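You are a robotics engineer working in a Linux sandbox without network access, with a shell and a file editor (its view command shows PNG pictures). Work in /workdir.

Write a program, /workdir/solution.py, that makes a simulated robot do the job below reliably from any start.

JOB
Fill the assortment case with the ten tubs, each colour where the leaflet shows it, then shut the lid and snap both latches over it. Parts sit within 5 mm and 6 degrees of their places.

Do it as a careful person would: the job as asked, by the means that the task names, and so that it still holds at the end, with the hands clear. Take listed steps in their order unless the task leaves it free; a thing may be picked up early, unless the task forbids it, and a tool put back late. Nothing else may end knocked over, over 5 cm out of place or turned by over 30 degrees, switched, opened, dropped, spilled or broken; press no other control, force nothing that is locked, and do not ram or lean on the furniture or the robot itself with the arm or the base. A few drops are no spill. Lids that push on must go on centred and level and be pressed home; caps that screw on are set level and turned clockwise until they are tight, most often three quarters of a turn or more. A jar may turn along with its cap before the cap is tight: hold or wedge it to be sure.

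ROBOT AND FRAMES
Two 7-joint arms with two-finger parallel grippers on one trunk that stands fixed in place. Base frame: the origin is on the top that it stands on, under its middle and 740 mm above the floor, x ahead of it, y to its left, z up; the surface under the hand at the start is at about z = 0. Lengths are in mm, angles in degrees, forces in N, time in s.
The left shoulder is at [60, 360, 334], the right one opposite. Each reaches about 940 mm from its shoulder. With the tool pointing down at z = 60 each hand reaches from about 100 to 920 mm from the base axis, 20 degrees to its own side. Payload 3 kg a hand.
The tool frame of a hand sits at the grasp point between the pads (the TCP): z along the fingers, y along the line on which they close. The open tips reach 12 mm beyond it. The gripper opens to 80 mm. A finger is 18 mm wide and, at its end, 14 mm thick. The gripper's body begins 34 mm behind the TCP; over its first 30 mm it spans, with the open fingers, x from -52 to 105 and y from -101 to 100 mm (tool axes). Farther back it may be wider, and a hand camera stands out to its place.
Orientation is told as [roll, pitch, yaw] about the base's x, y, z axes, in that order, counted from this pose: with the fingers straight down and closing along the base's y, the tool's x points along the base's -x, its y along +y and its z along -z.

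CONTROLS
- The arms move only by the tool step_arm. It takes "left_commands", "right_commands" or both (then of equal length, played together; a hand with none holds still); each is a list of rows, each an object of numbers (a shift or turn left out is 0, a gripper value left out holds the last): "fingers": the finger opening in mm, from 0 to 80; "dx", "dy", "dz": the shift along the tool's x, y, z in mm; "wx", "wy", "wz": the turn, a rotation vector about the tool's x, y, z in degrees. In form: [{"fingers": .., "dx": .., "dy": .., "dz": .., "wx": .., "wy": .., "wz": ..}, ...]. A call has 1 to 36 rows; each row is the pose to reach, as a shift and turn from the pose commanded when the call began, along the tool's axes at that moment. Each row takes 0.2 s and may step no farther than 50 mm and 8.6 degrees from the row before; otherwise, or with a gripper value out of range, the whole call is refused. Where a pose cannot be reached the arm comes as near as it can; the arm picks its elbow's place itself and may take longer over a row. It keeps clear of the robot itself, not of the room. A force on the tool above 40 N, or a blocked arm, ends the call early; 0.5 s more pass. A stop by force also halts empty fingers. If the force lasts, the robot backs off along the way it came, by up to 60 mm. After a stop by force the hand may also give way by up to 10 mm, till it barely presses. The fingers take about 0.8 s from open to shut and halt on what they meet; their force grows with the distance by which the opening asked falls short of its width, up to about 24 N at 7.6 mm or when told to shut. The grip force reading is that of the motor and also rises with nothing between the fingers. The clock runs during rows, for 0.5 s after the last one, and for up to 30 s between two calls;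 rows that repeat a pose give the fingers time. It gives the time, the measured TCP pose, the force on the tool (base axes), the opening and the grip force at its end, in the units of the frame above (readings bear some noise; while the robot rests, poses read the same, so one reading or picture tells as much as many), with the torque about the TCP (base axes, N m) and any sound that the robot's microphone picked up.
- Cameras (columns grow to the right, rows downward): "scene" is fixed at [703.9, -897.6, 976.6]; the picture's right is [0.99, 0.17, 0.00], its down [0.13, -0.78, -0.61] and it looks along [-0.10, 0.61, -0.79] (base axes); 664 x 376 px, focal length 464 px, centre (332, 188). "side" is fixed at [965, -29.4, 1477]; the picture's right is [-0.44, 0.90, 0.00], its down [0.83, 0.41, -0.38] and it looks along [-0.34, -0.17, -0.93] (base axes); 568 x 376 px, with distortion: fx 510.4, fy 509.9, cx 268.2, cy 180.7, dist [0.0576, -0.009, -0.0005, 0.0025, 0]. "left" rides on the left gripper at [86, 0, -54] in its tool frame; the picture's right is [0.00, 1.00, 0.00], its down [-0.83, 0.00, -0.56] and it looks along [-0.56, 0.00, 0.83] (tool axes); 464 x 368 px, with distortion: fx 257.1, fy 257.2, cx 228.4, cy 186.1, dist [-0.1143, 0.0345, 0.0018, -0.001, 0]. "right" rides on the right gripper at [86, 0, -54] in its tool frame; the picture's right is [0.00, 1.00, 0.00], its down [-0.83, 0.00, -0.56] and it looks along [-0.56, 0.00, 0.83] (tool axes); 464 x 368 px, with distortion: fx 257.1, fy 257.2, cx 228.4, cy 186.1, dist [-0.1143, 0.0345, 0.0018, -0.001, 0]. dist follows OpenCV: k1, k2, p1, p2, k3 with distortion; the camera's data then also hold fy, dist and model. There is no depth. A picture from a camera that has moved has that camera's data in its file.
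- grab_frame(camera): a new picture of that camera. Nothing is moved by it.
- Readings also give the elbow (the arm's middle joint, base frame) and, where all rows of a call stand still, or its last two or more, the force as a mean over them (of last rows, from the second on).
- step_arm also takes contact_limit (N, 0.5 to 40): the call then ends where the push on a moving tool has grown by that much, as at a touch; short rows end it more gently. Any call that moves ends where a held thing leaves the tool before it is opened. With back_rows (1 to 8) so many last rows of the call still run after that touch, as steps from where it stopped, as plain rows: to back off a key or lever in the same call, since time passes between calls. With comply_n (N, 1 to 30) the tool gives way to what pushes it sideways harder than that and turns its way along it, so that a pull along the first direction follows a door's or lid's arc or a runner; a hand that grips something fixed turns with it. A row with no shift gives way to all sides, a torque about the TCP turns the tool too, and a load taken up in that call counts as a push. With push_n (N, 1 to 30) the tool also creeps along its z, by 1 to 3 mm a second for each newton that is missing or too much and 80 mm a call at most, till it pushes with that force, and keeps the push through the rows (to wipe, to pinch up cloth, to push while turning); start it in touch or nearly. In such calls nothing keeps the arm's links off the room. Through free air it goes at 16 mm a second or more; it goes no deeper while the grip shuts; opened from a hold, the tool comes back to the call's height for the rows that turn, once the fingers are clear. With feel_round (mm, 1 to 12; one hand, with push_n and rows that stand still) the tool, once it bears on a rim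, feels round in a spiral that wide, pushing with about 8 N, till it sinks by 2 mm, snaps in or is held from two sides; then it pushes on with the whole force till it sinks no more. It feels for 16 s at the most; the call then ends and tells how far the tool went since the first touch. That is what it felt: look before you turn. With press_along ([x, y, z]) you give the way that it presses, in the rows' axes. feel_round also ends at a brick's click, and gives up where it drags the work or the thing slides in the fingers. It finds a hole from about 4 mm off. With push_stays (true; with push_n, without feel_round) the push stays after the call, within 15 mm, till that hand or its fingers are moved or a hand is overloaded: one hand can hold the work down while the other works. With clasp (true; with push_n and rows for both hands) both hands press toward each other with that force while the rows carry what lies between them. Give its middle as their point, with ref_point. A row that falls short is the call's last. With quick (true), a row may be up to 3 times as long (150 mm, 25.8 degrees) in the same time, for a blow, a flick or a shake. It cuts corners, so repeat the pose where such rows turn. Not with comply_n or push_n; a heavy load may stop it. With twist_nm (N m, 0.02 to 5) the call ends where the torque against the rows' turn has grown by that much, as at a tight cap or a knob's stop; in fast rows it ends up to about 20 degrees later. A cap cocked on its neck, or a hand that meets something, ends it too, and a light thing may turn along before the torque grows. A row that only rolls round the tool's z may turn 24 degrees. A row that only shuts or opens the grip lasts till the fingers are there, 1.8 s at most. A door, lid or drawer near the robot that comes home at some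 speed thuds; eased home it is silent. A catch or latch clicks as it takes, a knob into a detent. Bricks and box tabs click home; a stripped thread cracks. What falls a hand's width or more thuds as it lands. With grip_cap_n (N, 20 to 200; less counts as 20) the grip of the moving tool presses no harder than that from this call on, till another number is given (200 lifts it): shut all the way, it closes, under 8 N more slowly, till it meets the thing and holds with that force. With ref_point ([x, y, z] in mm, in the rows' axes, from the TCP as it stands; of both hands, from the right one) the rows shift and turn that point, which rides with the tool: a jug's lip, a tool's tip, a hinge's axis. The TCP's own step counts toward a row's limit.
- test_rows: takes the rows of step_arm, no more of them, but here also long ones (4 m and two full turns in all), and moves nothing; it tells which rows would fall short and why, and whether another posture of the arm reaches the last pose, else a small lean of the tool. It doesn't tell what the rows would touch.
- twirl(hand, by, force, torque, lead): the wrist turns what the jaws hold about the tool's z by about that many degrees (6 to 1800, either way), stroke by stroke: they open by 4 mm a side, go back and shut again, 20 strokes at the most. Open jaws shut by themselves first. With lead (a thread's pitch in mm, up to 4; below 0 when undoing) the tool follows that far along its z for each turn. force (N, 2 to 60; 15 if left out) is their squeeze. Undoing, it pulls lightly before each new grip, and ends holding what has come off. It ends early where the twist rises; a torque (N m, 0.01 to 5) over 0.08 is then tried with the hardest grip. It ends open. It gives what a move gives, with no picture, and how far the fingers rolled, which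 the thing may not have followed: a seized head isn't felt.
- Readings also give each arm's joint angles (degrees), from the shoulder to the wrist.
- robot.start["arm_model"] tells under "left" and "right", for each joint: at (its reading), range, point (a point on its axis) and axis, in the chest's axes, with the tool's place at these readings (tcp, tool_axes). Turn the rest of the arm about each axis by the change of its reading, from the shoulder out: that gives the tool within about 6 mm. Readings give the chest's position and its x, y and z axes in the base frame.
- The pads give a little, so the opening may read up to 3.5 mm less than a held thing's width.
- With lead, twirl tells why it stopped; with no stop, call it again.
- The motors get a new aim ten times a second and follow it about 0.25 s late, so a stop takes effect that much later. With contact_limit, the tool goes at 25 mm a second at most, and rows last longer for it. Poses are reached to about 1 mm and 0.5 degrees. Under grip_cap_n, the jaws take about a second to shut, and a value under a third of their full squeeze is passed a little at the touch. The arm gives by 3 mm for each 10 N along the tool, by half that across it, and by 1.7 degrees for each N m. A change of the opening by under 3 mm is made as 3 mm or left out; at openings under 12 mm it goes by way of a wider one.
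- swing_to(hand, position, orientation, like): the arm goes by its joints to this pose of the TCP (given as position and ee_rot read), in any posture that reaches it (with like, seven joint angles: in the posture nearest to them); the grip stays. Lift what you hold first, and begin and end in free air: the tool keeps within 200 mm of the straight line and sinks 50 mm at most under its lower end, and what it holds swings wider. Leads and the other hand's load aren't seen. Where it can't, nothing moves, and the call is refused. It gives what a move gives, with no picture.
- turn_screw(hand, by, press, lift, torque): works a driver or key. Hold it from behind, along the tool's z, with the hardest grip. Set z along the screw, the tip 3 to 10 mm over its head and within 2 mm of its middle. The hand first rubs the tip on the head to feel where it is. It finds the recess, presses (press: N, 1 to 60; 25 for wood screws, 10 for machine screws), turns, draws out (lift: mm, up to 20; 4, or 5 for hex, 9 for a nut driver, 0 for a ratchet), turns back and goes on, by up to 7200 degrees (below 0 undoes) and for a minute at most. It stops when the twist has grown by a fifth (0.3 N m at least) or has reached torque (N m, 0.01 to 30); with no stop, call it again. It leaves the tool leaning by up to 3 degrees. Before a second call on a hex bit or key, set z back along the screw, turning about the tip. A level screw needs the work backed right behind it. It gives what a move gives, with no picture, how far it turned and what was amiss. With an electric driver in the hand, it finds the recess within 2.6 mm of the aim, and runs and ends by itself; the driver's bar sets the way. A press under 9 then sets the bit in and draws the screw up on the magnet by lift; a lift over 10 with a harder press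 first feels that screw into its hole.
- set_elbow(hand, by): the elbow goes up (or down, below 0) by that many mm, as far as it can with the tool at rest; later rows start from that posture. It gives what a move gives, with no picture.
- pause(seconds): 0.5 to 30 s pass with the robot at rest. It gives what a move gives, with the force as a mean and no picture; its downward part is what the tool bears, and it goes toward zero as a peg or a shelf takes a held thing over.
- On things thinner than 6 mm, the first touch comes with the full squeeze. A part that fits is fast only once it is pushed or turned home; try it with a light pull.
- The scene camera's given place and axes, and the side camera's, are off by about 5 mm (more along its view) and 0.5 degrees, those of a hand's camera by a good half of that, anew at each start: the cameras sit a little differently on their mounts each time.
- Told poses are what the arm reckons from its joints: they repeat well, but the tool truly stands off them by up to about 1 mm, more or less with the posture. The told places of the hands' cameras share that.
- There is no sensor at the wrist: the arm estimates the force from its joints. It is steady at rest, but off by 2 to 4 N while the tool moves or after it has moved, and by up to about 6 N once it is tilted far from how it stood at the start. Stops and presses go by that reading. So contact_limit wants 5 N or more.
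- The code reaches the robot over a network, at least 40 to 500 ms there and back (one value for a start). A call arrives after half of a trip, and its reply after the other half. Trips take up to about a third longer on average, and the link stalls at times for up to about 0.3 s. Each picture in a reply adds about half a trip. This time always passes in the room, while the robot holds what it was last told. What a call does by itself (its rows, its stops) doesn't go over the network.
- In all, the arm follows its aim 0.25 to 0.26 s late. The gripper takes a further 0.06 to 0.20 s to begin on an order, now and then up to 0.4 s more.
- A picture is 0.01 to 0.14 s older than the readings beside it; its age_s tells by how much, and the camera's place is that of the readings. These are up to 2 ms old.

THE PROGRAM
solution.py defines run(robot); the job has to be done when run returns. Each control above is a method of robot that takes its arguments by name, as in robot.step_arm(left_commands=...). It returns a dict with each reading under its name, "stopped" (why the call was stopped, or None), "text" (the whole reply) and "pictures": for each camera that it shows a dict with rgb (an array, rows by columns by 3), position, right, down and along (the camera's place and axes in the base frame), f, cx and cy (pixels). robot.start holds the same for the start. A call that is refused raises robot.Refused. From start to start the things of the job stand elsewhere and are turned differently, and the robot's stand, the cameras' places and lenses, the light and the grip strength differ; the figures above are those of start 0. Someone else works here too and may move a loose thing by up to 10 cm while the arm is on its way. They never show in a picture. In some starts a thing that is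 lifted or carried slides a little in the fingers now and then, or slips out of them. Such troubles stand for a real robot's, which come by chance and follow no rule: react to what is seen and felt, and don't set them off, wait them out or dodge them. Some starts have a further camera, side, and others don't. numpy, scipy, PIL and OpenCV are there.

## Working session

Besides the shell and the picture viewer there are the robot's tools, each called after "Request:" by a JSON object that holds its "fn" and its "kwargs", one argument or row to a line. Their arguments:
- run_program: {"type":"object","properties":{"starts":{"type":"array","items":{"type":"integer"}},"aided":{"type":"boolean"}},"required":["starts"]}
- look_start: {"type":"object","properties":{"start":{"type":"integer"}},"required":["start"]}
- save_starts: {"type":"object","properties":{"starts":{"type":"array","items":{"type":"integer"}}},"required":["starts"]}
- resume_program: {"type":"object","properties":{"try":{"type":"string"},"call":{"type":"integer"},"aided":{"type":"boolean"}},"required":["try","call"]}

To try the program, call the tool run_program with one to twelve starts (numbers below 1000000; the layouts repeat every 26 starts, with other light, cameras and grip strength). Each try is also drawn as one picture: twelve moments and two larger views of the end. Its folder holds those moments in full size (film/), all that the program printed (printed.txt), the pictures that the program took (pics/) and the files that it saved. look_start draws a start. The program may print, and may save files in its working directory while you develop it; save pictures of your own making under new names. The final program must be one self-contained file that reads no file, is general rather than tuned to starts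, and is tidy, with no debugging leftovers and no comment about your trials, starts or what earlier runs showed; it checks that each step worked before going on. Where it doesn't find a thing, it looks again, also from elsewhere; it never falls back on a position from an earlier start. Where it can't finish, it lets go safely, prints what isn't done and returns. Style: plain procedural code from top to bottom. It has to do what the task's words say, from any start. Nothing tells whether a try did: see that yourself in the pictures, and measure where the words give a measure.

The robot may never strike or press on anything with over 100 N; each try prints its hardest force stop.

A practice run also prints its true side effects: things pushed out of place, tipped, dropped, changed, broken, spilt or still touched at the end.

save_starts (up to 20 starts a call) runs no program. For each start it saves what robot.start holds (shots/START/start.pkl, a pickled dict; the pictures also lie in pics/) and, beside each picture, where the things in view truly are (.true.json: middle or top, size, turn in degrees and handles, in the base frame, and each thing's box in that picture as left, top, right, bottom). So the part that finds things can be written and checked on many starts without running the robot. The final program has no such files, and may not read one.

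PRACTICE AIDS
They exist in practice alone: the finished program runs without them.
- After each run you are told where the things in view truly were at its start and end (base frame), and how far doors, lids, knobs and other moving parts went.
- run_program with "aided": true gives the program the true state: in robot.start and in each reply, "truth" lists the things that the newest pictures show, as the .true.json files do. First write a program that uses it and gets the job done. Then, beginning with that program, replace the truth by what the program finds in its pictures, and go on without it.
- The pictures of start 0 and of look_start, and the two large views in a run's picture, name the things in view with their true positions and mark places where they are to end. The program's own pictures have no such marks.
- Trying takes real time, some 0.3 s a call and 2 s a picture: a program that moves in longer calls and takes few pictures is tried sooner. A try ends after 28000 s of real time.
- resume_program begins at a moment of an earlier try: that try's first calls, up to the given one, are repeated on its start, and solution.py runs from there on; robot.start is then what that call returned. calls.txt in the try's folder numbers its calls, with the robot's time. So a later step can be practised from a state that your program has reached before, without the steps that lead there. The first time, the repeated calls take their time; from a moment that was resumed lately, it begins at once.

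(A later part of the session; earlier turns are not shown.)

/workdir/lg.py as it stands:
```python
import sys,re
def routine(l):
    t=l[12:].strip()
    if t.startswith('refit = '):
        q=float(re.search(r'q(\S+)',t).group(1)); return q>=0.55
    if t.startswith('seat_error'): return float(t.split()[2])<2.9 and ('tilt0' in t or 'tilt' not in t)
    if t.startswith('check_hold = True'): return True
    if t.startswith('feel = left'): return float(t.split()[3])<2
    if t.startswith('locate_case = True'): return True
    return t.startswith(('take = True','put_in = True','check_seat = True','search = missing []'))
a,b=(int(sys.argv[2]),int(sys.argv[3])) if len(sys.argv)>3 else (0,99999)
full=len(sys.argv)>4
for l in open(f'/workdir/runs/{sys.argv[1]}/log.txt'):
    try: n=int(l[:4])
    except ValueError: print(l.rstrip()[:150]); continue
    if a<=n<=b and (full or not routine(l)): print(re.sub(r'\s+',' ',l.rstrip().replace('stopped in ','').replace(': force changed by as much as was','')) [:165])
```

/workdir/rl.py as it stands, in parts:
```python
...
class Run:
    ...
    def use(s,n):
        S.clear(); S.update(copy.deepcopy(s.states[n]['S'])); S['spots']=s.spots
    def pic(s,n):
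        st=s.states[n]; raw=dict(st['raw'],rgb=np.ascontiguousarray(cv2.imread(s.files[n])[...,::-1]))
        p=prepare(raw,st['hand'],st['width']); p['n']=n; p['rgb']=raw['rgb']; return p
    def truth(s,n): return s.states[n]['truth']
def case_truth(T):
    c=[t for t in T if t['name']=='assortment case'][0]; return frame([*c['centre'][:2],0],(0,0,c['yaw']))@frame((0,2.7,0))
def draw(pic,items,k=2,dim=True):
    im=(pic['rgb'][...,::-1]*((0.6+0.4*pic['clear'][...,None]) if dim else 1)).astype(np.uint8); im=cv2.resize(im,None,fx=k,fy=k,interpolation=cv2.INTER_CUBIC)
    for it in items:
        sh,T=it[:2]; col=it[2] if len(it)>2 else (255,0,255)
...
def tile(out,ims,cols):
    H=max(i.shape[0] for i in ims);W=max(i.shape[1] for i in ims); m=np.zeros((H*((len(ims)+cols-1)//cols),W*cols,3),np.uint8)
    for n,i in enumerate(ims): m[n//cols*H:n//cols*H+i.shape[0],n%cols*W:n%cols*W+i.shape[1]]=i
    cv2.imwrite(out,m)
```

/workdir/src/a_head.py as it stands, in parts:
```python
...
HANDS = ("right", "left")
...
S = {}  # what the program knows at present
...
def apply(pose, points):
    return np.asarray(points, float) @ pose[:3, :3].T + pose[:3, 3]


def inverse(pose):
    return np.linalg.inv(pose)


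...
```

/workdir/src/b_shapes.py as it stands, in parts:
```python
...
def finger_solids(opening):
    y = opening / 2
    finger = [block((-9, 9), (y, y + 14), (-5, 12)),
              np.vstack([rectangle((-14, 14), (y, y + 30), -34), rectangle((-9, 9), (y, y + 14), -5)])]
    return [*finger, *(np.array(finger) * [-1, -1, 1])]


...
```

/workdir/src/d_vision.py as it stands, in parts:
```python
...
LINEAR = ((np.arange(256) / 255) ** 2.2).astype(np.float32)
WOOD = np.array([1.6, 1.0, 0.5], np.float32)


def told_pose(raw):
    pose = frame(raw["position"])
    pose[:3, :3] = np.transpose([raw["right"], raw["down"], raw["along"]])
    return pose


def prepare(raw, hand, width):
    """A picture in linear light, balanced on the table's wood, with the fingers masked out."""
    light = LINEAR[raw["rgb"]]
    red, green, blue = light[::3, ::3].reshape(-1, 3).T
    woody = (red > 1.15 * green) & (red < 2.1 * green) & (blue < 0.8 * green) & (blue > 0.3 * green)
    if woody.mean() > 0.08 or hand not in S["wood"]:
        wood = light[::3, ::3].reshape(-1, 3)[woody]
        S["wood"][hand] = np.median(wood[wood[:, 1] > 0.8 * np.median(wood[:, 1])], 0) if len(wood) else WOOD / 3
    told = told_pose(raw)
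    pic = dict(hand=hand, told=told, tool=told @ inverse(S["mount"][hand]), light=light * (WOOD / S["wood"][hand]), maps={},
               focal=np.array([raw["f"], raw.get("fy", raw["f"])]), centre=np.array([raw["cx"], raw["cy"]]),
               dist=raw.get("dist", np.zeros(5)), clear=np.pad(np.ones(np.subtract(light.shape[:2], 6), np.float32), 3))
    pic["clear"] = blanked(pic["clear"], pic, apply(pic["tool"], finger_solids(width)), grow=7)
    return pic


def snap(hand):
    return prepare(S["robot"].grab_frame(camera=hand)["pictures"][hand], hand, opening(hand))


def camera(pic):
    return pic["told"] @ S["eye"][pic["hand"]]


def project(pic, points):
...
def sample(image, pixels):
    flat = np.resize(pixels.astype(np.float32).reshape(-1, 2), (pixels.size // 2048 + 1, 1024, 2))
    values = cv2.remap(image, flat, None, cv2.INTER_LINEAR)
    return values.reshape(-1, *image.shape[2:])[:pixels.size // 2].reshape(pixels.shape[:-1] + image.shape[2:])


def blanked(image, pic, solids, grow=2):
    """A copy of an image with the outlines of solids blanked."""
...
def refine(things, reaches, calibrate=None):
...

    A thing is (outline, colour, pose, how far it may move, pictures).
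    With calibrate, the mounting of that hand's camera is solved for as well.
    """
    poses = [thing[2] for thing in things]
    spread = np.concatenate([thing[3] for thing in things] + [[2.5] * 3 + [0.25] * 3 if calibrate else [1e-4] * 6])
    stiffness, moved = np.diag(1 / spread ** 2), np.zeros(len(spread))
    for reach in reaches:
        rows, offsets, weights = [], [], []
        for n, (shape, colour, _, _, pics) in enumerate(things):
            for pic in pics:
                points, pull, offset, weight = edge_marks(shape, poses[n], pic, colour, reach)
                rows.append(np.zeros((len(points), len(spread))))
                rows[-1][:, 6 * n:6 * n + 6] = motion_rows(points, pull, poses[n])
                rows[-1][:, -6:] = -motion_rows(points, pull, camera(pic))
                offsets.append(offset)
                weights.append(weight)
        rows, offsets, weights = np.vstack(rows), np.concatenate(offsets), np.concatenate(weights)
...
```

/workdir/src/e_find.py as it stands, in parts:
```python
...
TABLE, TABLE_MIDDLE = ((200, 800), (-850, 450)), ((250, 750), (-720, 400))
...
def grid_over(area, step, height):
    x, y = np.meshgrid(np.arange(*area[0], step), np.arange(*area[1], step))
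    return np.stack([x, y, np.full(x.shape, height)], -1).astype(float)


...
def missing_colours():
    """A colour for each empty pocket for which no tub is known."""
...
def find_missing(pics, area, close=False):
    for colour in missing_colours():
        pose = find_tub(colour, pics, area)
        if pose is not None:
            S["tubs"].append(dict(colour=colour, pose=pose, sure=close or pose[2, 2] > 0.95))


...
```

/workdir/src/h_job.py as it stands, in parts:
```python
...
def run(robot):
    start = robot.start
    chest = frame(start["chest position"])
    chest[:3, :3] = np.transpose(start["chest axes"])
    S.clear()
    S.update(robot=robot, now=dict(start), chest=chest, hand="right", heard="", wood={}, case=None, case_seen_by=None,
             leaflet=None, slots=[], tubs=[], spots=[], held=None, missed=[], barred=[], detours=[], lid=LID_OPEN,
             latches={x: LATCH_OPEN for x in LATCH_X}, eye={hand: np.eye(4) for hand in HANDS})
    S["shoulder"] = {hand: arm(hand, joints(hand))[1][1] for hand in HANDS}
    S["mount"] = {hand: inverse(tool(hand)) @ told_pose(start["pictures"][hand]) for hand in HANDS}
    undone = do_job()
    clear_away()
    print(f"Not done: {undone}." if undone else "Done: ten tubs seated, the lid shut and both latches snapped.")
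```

View /workdir/v/a.png

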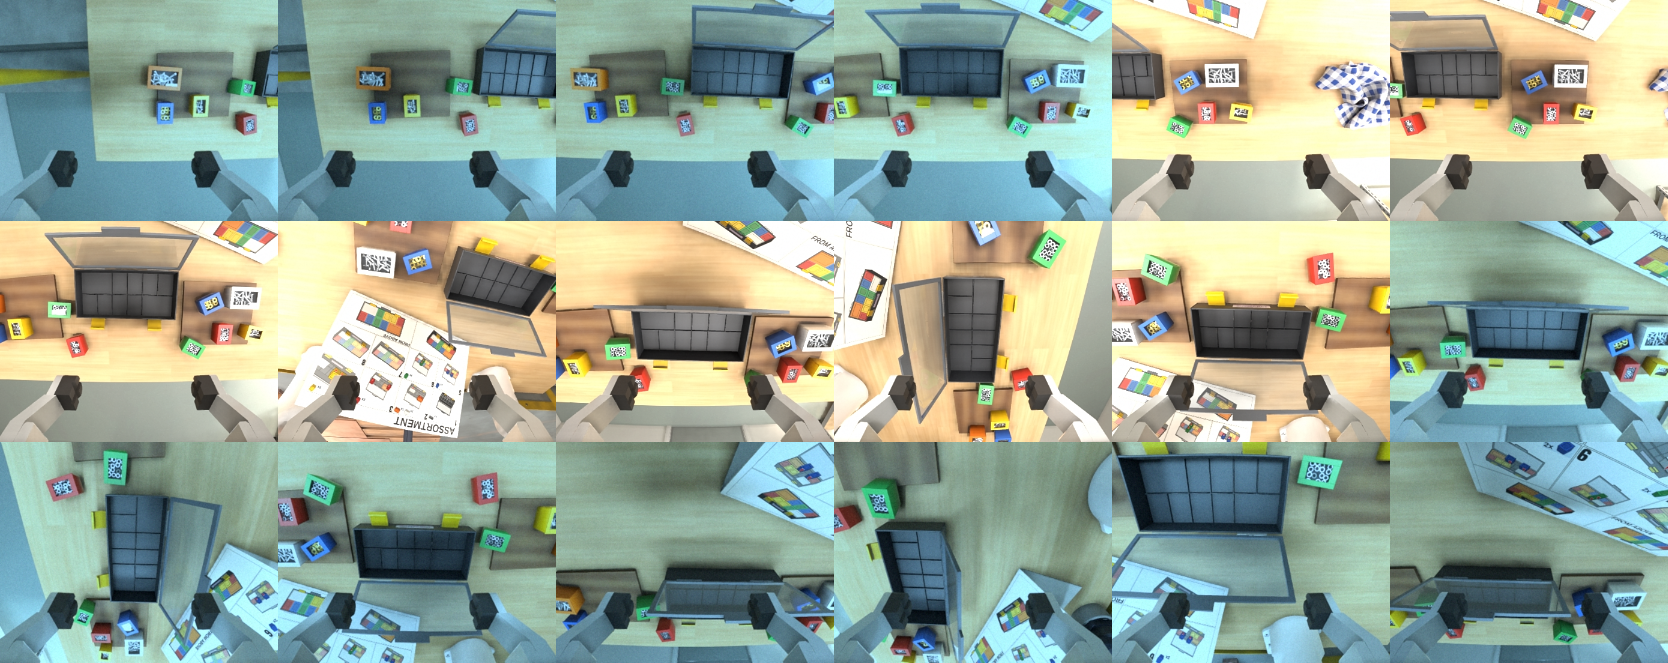

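```bash
cd /workdir && cat > a_.py <<'E'
from rl import *
import json
rows=[]
seen=set()
for d in sorted(glob.glob('shots/*'))+sorted(glob.glob('runs/*')):
    st=int(d.split('start')[-1]) if 'runs' in d else int(d.split('/')[-1])
    if st in seen: continue
    fs=[glob.glob(d+f'/pics/000_{h}.png') for h in ('right','left')]
    if not all(fs): continue
    if 'runs' in d and int(d.split('/')[1][:3]) in range(18,25): continue
    seen.add(st)
    for h,f in zip('rl',fs):
        im=cv2.imread(f[0])[...,::-1]; L=LINEAR[im]
        g=np.median(np.vstack([L[325:345,20:45].reshape(-1,3),L[325:345,410:435].reshape(-1,3)]),0)
        rows.append((st,h,g[0]/g[1],g[2]/g[1],g[1]))
a=np.array([r[2:] for r in rows]); np.set_printoptions(precision=2)
print(len(rows),np.percentile(a,[0,2,10,50,90,98,100],axis=0))
o=np.argsort(np.log(a[:,0]/a[:,1]))
for i in list(o[:6])+list(o[-6:]): print(rows[i][:2],a[i])
E
python3 a_.py; ls shots | wc -l; ls runs/025_start52/pics | head -5
```

```text
122 [[0.49 0.71 0.05]
 [0.93 0.76 0.09]
 [0.99 0.82 0.15]
 [1.08 0.95 0.34]
 [1.22 1.06 0.89]
 [1.41 1.2  0.99]
 [1.45 1.24 1.  ]]
(52, 'r') [0.49 1.24 0.31]
(25, 'r') [0.91 1.17 0.42]
(11, 'l') [0.95 1.18 0.61]
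(31, 'l') [0.98 1.2  0.76]
(46, 'l') [0.99 1.2  0.73]
(7, 'l') [0.92 1.08 0.92]
(26, 'r') [1.24 0.77 0.12]
(41, 'l') [1.32 0.8  0.24]
(30, 'l') [1.43 0.86 0.22]
(48, 'r') [1.38 0.76 0.11]
(41, 'r') [1.42 0.71 0.05]
(58, 'r') [1.45 0.71 0.17]
28
000_left.json
000_left.png
000_right.json
000_right.png
000_scene.json
```

```bash
cd /workdir && cat > a_.py <<'E'
from rl import *
np.set_printoptions(precision=2)
out=[]
for d in sorted(glob.glob('runs/01[347]_*')+glob.glob('runs/025_*')):
    if not os.path.exists(d+'/states.pkl'): continue
    r=Run(d[5:])
    for h in HANDS:
        ks=[k for k in r.states if r.states[k]['hand']==h][:3]
        res=[]
        for k in ks:
            r.use(k); p=r.pic(k); L=LINEAR[p['rgb']]
            px=project(p,grid_over(TABLE_MIDDLE,10,0)); t=sample(L,px)[sample(p['clear'],px)>0.99]+0.004
            m=np.median(t/t[:,1:2],0); w=S['wood'][h]/S['wood'][h][1]
            res.append([m[0]/w[0],m[2]/w[2],len(t),w[0],w[2],S['wood'][h][1]])
        out.append((d[5:],h,np.array(res)))
a=np.array([o[2][0] for o in out]); print(np.percentile(a,[0,2,10,50,90,98,100],axis=0))
for o in out:
    if abs(np.log(o[2][:,:2])).max()>0.13: print(o[0],o[1],o[2][:,:2].ravel(),o[2][0,2:])
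E
python3 a_.py
```

```text
[[   0.53    0.89 2368.      1.2     0.46    0.1 ]
 [   0.84    0.97 2372.      1.35    0.47    0.2 ]
 [   0.99    0.99 2379.8     1.37    0.49    0.26]
 [   1.      1.01 2532.5     1.51    0.53    0.33]
 [   1.02    1.05 2681.2     1.69    0.6     0.47]
 [   1.05    1.06 2687.62    1.8     0.61    0.61]
 [   1.14    1.39 2694.      1.82    0.61    0.74]]
025_start51 left [1.14 0.89 1.03 1.01 1.03 1.01] [2684.      1.8     0.51    0.39]
025_start52 right [0.53 1.39 0.51 1.4  0.5  1.43] [2385.      1.2     0.59    0.32]
025_start52 left [0.76 1.05 0.91 1.05 0.89 1.03] [2662.      1.34    0.51    0.74]
```

```bash
cd /workdir && cat > a_.py <<'E'
from rl import *
np.set_printoptions(precision=2)
out=[];ims=[]
for d in sorted(glob.glob('runs/01[347]_*')+glob.glob('runs/025_*')):
    if not os.path.exists(d+'/states.pkl'): continue
    r=Run(d[5:])
    for h in HANDS:
        ks=[k for k in r.states if r.states[k]['hand']==h][:3]
        k=ks[0]; r.use(k); p=r.pic(k); L=LINEAR[p['rgb']]
        L0=LINEAR[cv2.imread(d+f'/pics/000_{h}.png')[...,::-1]]
        gs=[np.median(np.vstack([X[325:345,20:45].reshape(-1,3),X[325:345,410:435].reshape(-1,3)]),0) for X in (L0,L)]
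        px=project(p,grid_over(TABLE_MIDDLE,10,0)); t=sample(L,px)[sample(p['clear'],px)>0.99]+0.004
        m=np.median(t/t[:,1:2],0)
        out.append((d[5:],h,np.r_[m[[0,2]],(m/gs[0]*gs[0][1])[[0,2]],(m/gs[1]*gs[1][1])[[0,2]],gs[1][1],(t.max(1)>0.97).mean()]))
a=np.array([o[2] for o in out]); print(np.percentile(a,[0,2,10,50,90,98,100],axis=0))
for o in out:
    if o[2][-1]>0.1 or '52' in o[0]: print(o)
E
python3 a_.py
```

```text
[[0.63 0.45 0.9  0.48 0.96 0.46 0.06 0.  ]
 [1.15 0.47 1.2  0.49 1.33 0.48 0.11 0.  ]
 [1.38 0.49 1.26 0.51 1.38 0.51 0.2  0.  ]
 [1.51 0.54 1.38 0.6  1.47 0.55 0.31 0.  ]
 [1.71 0.6  1.51 0.67 1.53 0.6  0.49 0.04]
 [1.82 0.63 1.65 0.7  1.66 0.63 0.66 0.22]
 [2.06 0.83 1.7  0.7  1.68 0.64 0.66 0.67]]
('014_start31', 'right', array([1.6 , 0.58, 1.36, 0.56, 1.45, 0.56, 0.3 , 0.14]))
('014_start32', 'right', array([1.41, 0.59, 1.28, 0.64, 1.38, 0.6 , 0.49, 0.27]))
('025_start52', 'right', array([0.63, 0.83, 1.29, 0.67, 1.35, 0.64, 0.36, 0.  ]))
('025_start52', 'left', array([1.03, 0.54, 0.9 , 0.66, 0.96, 0.62, 0.66, 0.67]))
```

```bash
cd /workdir && cat > a_.py <<'E'
from rl import *
ims=[]
for d in ['025_start52','025_start48','025_start58','017_start41','025_start55','017_start36']:
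    r=Run(d)
    for h in HANDS[:1]:
        k=[k for k in r.states if r.states[k]['hand']==h][0]
        r.use(k); p=r.pic(k); im=cv2.resize(p['rgb'][...,::-1],None,fx=2,fy=2)
        for y,z in itertools.product((55,61,67,73),(-16,-22,-28,-34)):
          for s in (1,-1):
            u=project(p,apply(p['tool'],(10,s*y,z)))*2; cv2.circle(im,tuple(int(v) for v in u),2,(0,0,255) if y==55 or z==-16 else (255,0,255),-1)
        ims.append(np.hstack([im[480:,:270],im[480:,-270:]]))
tile('v/a.png',ims,3)
E
python3 a_.py
```

```text
(no output)
```

View /workdir/v/a.png

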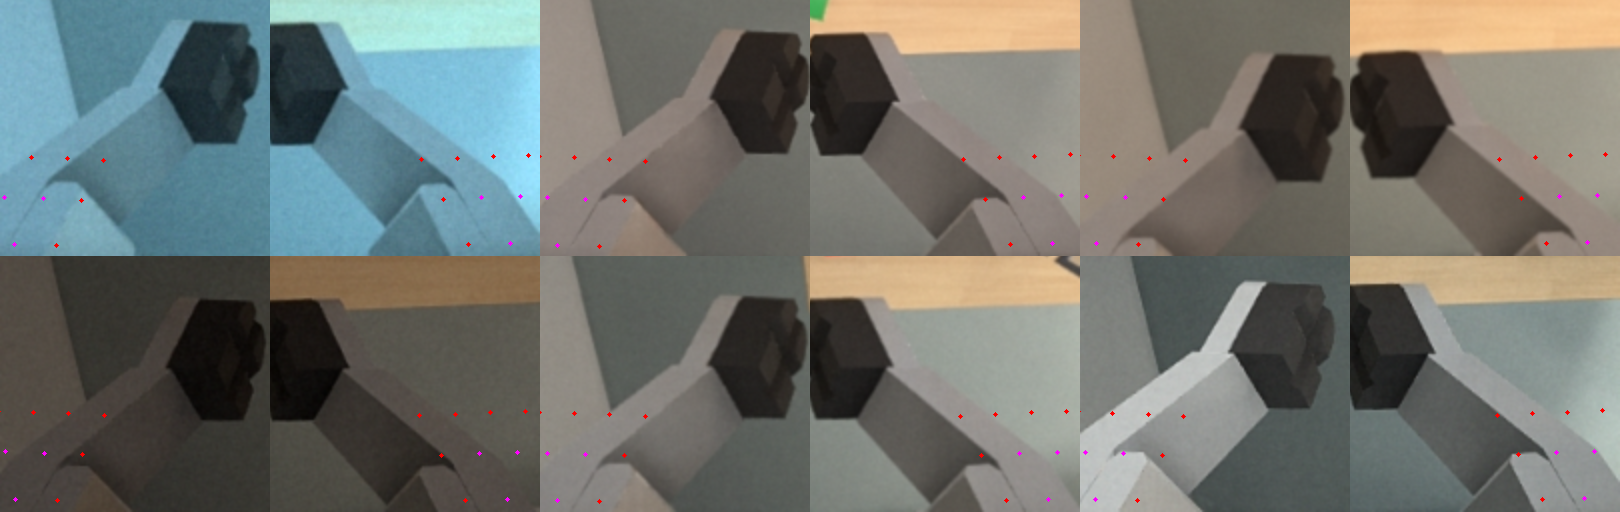

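```bash
cd /workdir && python3 - <<'E'
import re
p='src/d_vision.py'; s=open(p).read()
old=s[s.index('def prepare('):s.index('def snap(')]
new='''def wood_tone(pic):
    """The colour of the table's wood in this camera. The hand's own grey, taken once, tells which pixels may be wood."""
    hand, colours = pic["hand"], pic["light"][::3, ::3].reshape(-1, 3)
    if hand not in S["grey"]:
        S["grey"][hand] = np.median(sample(pic["light"], project(pic, apply(pic["tool"], KNUCKLES))), 0) + 0.002
        S["wood"][hand] = WOOD * S["grey"][hand]
    red, green, blue = (colours / S["grey"][hand]).T
    woody = (red > 1.12 * green) & (red < 2.05 * green) & (blue < 0.81 * green) & (blue > 0.31 * green)
    if woody.mean() > 0.08:
        S["wood"][hand] = np.median(colours[woody & (green > 0.8 * np.median(green[woody]))], 0)
    return S["wood"][hand]


def prepare(raw, hand, width):
    """A picture in linear light, balanced on the table's wood, with the fingers masked out."""
    light, told = LINEAR[raw["rgb"]], told_pose(raw)
    pic = dict(hand=hand, told=told, tool=told @ inverse(S["mount"][hand]), light=light, maps={},
               focal=np.array([raw["f"], raw.get("fy", raw["f"])]), centre=np.array([raw["cx"], raw["cy"]]),
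               dist=raw.get("dist", np.zeros(5)), clear=np.pad(np.ones(np.subtract(light.shape[:2], 6), np.float32), 3))
    pic["light"] = light * (WOOD / wood_tone(pic))
    pic["clear"] = blanked(pic["clear"], pic, apply(pic["tool"], finger_solids(width)), grow=7)
    return pic


'''
s=s.replace(old,new)
s=s.replace('''WOOD = np.array([1.6, 1.0, 0.5], np.float32)
''','''WOOD = np.array([1.6, 1.0, 0.5], np.float32)
KNUCKLES = np.array(list(itertools.product([10], (-58, -55, -52, 52, 55, 58), (-16, -19, -22))))  # of the open fingers
''')
s=s.replace('''        rows, offsets, weights = [], [], []
''','''        rows, offsets, weights = [np.zeros((0, len(spread)))], [[]], [[]]
''')
open(p,'w').write(s)
p='src/h_job.py'; s=open(p).read()
s=s.replace('heard="", wood={}, case=None,','heard="", grey={}, wood={}, case=None,')
open(p,'w').write(s)
p='rl.py'; s=open(p).read()
s=s.replace("S['spots']=s.spots\n","S['spots']=s.spots\n        if 'grey' not in S:\n            if not hasattr(s,'grey'):\n                S['grey']={}; keep=dict(S['wood'])\n                for h in HANDS:\n                    ks=[k for k in s.states if s.states[k]['hand']==h]\n                    if ks: s.pic(ks[0])\n                s.grey=S['grey']; s.wood=dict(S['wood'])\n            S['grey']=dict(s.grey); S['wood']=dict(s.wood)\n")
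open(p,'w').write(s)
E
cat > a_.py <<'E'
from rl import *
np.set_printoptions(precision=2)
r=Run('025_start52')
ks=list(r.states)[:14]
r.use(ks[-1]); pics=[r.pic(k) for k in ks]
print(S['grey'],S['wood'])
S['tubs']=[]; find_missing(pics,TABLE); print(missing_colours())
ims=[(np.clip(p['light']*0.45,0,1)**(1/2.2)*255).astype(np.uint8)[...,::-1] for p in (pics[0],pics[1],pics[3],pics[4],pics[6],pics[10])]
tile('v/a.png',ims,3)
E
python3 a_.py; python3 lg.py 025_start52 200 2000 | cut -c1-150 | head -70
```

```text
{'right': array([0.1 , 0.21, 0.26], dtype=float32), 'left': array([0.54, 0.51, 0.43], dtype=float32)} {'right': array([0.35, 0.57, 0.46], dtype=float32), 'left': array([0.96, 0.65, 0.35], dtype=float32)}
[]
 224 302s move_tub yellow [567.2 193.1 28.9] tilt9 err[ 1.2 3.1 -5.1] tilt0 left cost4 w40 at[ 0. 0. 17.] -> [-20.5 -28. ]
 245 330s move_tub green [607.3 19.7 32.9] tilt2 err[ 0.3 0.7 -1.1] tilt0 left cost7 w40 at[ 0. 0. 17.] -> [ 20.5 -28. ]
 266 359s move_tub red [567.5 100.9 32.8] tilt2 err[-0.5 0.9 -1.2] tilt0 left cost7 w40 at[ 0. 0. 17.] -> [102.5 28. ]
 289 389s move_tub blue [ 571.1 -547.8 33.9] tilt4 err[ 2.1 -1.8 -0.1] tilt0 right cost11 w40 at[ 0. 0. 17.] -> [-20.5 28. ]
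 320 436s locate_case = False q0.00 case [ 467.4 -158.7] 88.3 err[-0.8 0.8] 0.3
 337 458s STOP row 17 (right hand): force changed by as much as
 367 504s locate_case = False q0.00 case [ 467.4 -158.7] 88.3 err[-0.8 0.8] 0.3
 367 504s seat_error = 4.6 blue q0.80 top[-0.4 -2.6 3.8] true[0.3 0.8 0. ] z28 tilt0
 370 507s STOP row 8 (right hand): force changed by as much as
 370 510s feel = left 3.1 F[0.9 0.1 1.5]
 373 514s press_home = False
 402 554s locate_case = False q0.00 case [ 467.4 -158.7] 88.3 err[-0.8 0.8] 0.3
 405 558s STOP row 8 (right hand): force changed by as much as
 405 560s feel = left 4.6 F[ 0.4 -0.3 1.7]
 408 564s press_home = False
 437 603s locate_case = False q0.00 case [ 467.4 -158.7] 88.3 err[-0.8 0.8] 0.3
 437 603s seat_error = 5.0 blue q0.80 top[-0.1 -1.9 4.7] true[1.3 0.9 0. ] z28 tilt0
 437 603s check_seat = False
 437 603s search_near [ 468.3 -256.2 345.7]
 446 614s search_near = missing ['orange'] blue [ 439.2 -180.6 29.5] tilt8 err[ 1.2 -3.6 1.5] tilt0
 474 656s locate_case = False q0.00 case [ 467.4 -158.7] 88.3 err[-0.8 0.8] 0.3
Traceback (most recent call last):
  File "solution.py", line 1709, in run
    try: _run(Proxy(robot))
         ~~~~^^^^^^^^^^^^^^
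  File "solution.py", line 1604, in run
    undone = do_job()
  File "solution.py", line 1575, in do_job
    if not fill_case():
           ~~~~~~~~~^^
  File "solution.py", line 1485, in fill_case
    adopt_fallen()
    ~~~~~~~~~~~~^^
  File "solution.py", line 1467, in adopt_fallen
    check_seat(nearer_hand(tub["pose"][:3, 3]), slot, [])
    ~~~~~~~~~~^^^^^^^^^^^^^^^^^^^^^^^^^^^^^^^^^^^^^^^^^^^
  File "solution.py", line 1654, in g
    try: r = f(*a, **k)
             ~^^^^^^^^^
  File "solution.py", line 1388, in check_seat
    error, pose = seat_error(slot, pics + locate_case(hand))
                  ~~~~~~~~~~^^^^^^^^^^^^^^^^^^^^^^^^^^^^^^^^
  File "solution.py", line 1654, in g
    try: r = f(*a, **k)
             ~^^^^^^^^^
  File "solution.py", line 1264, in seat_error
    pose, merit = refit(TUB[colour]["top"], colour, seat, (3, 3, 2, 1.5, 1.5, 2), pics, (7, 4, 2, 2))
                  ~~~~~^^^^^^^^^^^^^^^^^^^^^^^^^^^^^^^^^^^^^^^^^^^^^^^^^^^^^^^^^^^^^^^^^^^^^^^^^^^^^^
  File "solution.py", line 1654, in g
    try: r = f(*a, **k)
             ~^^^^^^^^^
  File "solution.py", line 845, in refit
    pose = refine([(shape, colour, pose, spread, pics)], reaches)[0][0]
           ~~~~~~^^^^^^^^^^^^^^^^^^^^^^^^^^^^^^^^^^^^^^^^^^^^^^^^
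  File "solution.py", line 686, in refine
    rows, offsets, weights = np.vstack(rows), np.concatenate(offsets), np.concatenate(weights)
                             ~~~~~~~~~^^^^^^
ValueError: need at least one array to concatenate
```

View /workdir/v/a.png

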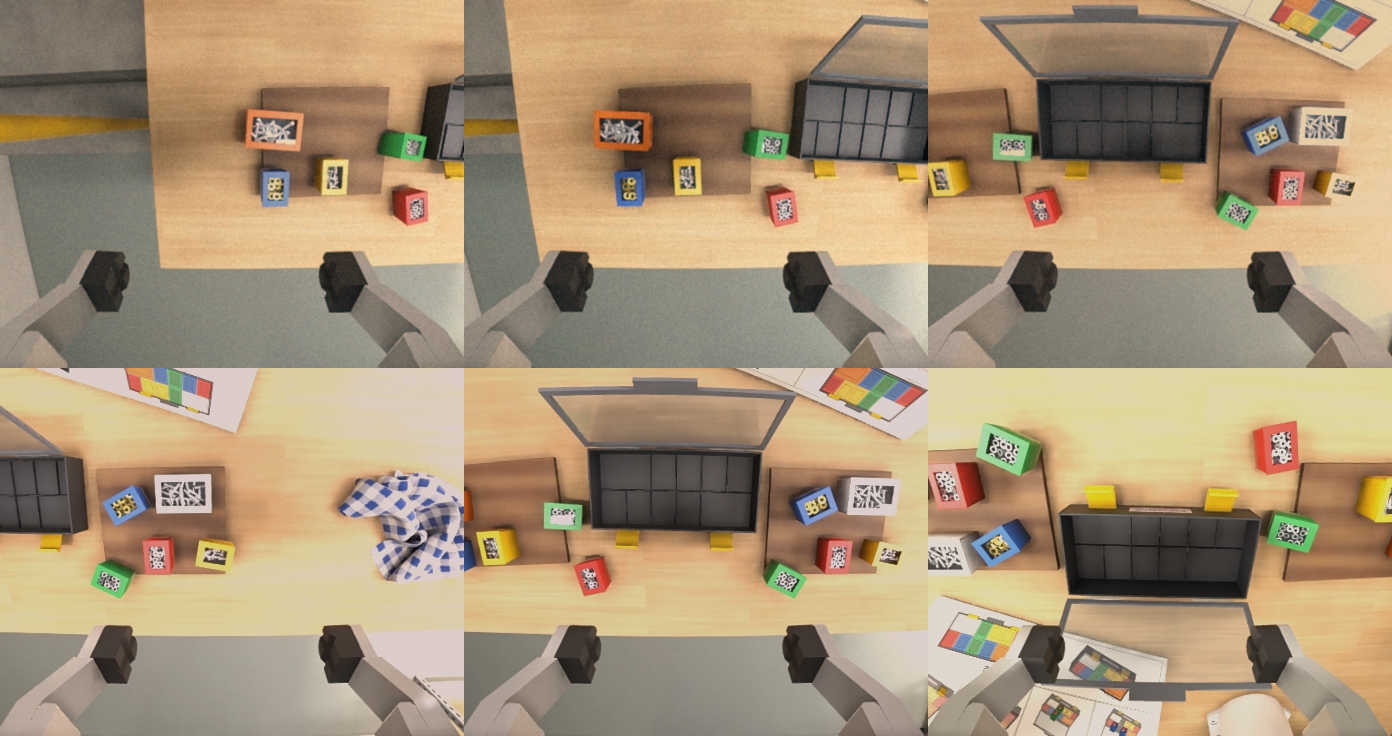

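Request:
{"fn": "save_starts", "kwargs": {
  "starts": [1000,1001,1002,1003,1004,1005,1006,1007,1008,1009,1010,1011,1012,1013,1014,1015,1016,1017,1018,1019]
}}

```text
shots/1000: start.pkl, pics/000_scene.true.json, pics/000_right.true.json, pics/000_left.true.json, pics/000_side.true.json
shots/1001: start.pkl, pics/000_scene.true.json, pics/000_right.true.json, pics/000_left.true.json, pics/000_side.true.json
shots/1002: start.pkl, pics/000_scene.true.json, pics/000_right.true.json, pics/000_left.true.json, pics/000_side.true.json
shots/1003: start.pkl, pics/000_scene.true.json, pics/000_right.true.json, pics/000_left.true.json, pics/000_side.true.json
shots/1004: start.pkl, pics/000_scene.true.json, pics/000_right.true.json, pics/000_left.true.json, pics/000_side.true.json
shots/1005: start.pkl, pics/000_scene.true.json, pics/000_right.true.json, pics/000_left.true.json, pics/000_side.true.json
shots/1006: start.pkl, pics/000_scene.true.json, pics/000_right.true.json, pics/000_left.true.json, pics/000_side.true.json
shots/1007: start.pkl, pics/000_scene.true.json, pics/000_right.true.json, pics/000_left.true.json, pics/000_side.true.json
shots/1008: start.pkl, pics/000_scene.true.json, pics/000_right.true.json, pics/000_left.true.json, pics/000_side.true.json
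shots/1009: start.pkl, pics/000_scene.true.json, pics/000_right.true.json, pics/000_left.true.json, pics/000_side.true.json
shots/1010: start.pkl, pics/000_scene.true.json, pics/000_right.true.json, pics/000_left.true.json, pics/000_side.true.json
shots/1011: start.pkl, pics/000_scene.true.json, pics/000_right.true.json, pics/000_left.true.json, pics/000_side.true.json
shots/1012: start.pkl, pics/000_scene.true.json, pics/000_right.true.json, pics/000_left.true.json, pics/000_side.true.json
shots/1013: start.pkl, pics/000_scene.true.json, pics/000_right.true.json, pics/000_left.true.json, pics/000_side.true.json
shots/1014: start.pkl, pics/000_scene.true.json, pics/000_right.true.json, pics/000_left.true.json, pics/000_side.true.json
shots/1015: start.pkl, pics/000_scene.true.json, pics/000_right.true.json, pics/000_left.true.json, pics/000_side.true.json
shots/1016: start.pkl, pics/000_scene.true.json, pics/000_right.true.json, pics/000_left.true.json, pics/000_side.true.json
shots/1017: start.pkl, pics/000_scene.true.json, pics/000_right.true.json, pics/000_left.true.json, pics/000_side.true.json
shots/1018: start.pkl, pics/000_scene.true.json, pics/000_right.true.json, pics/000_left.true.json, pics/000_side.true.json
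shots/1019: start.pkl, pics/000_scene.true.json, pics/000_right.true.json, pics/000_left.true.json, pics/000_side.true.json
```

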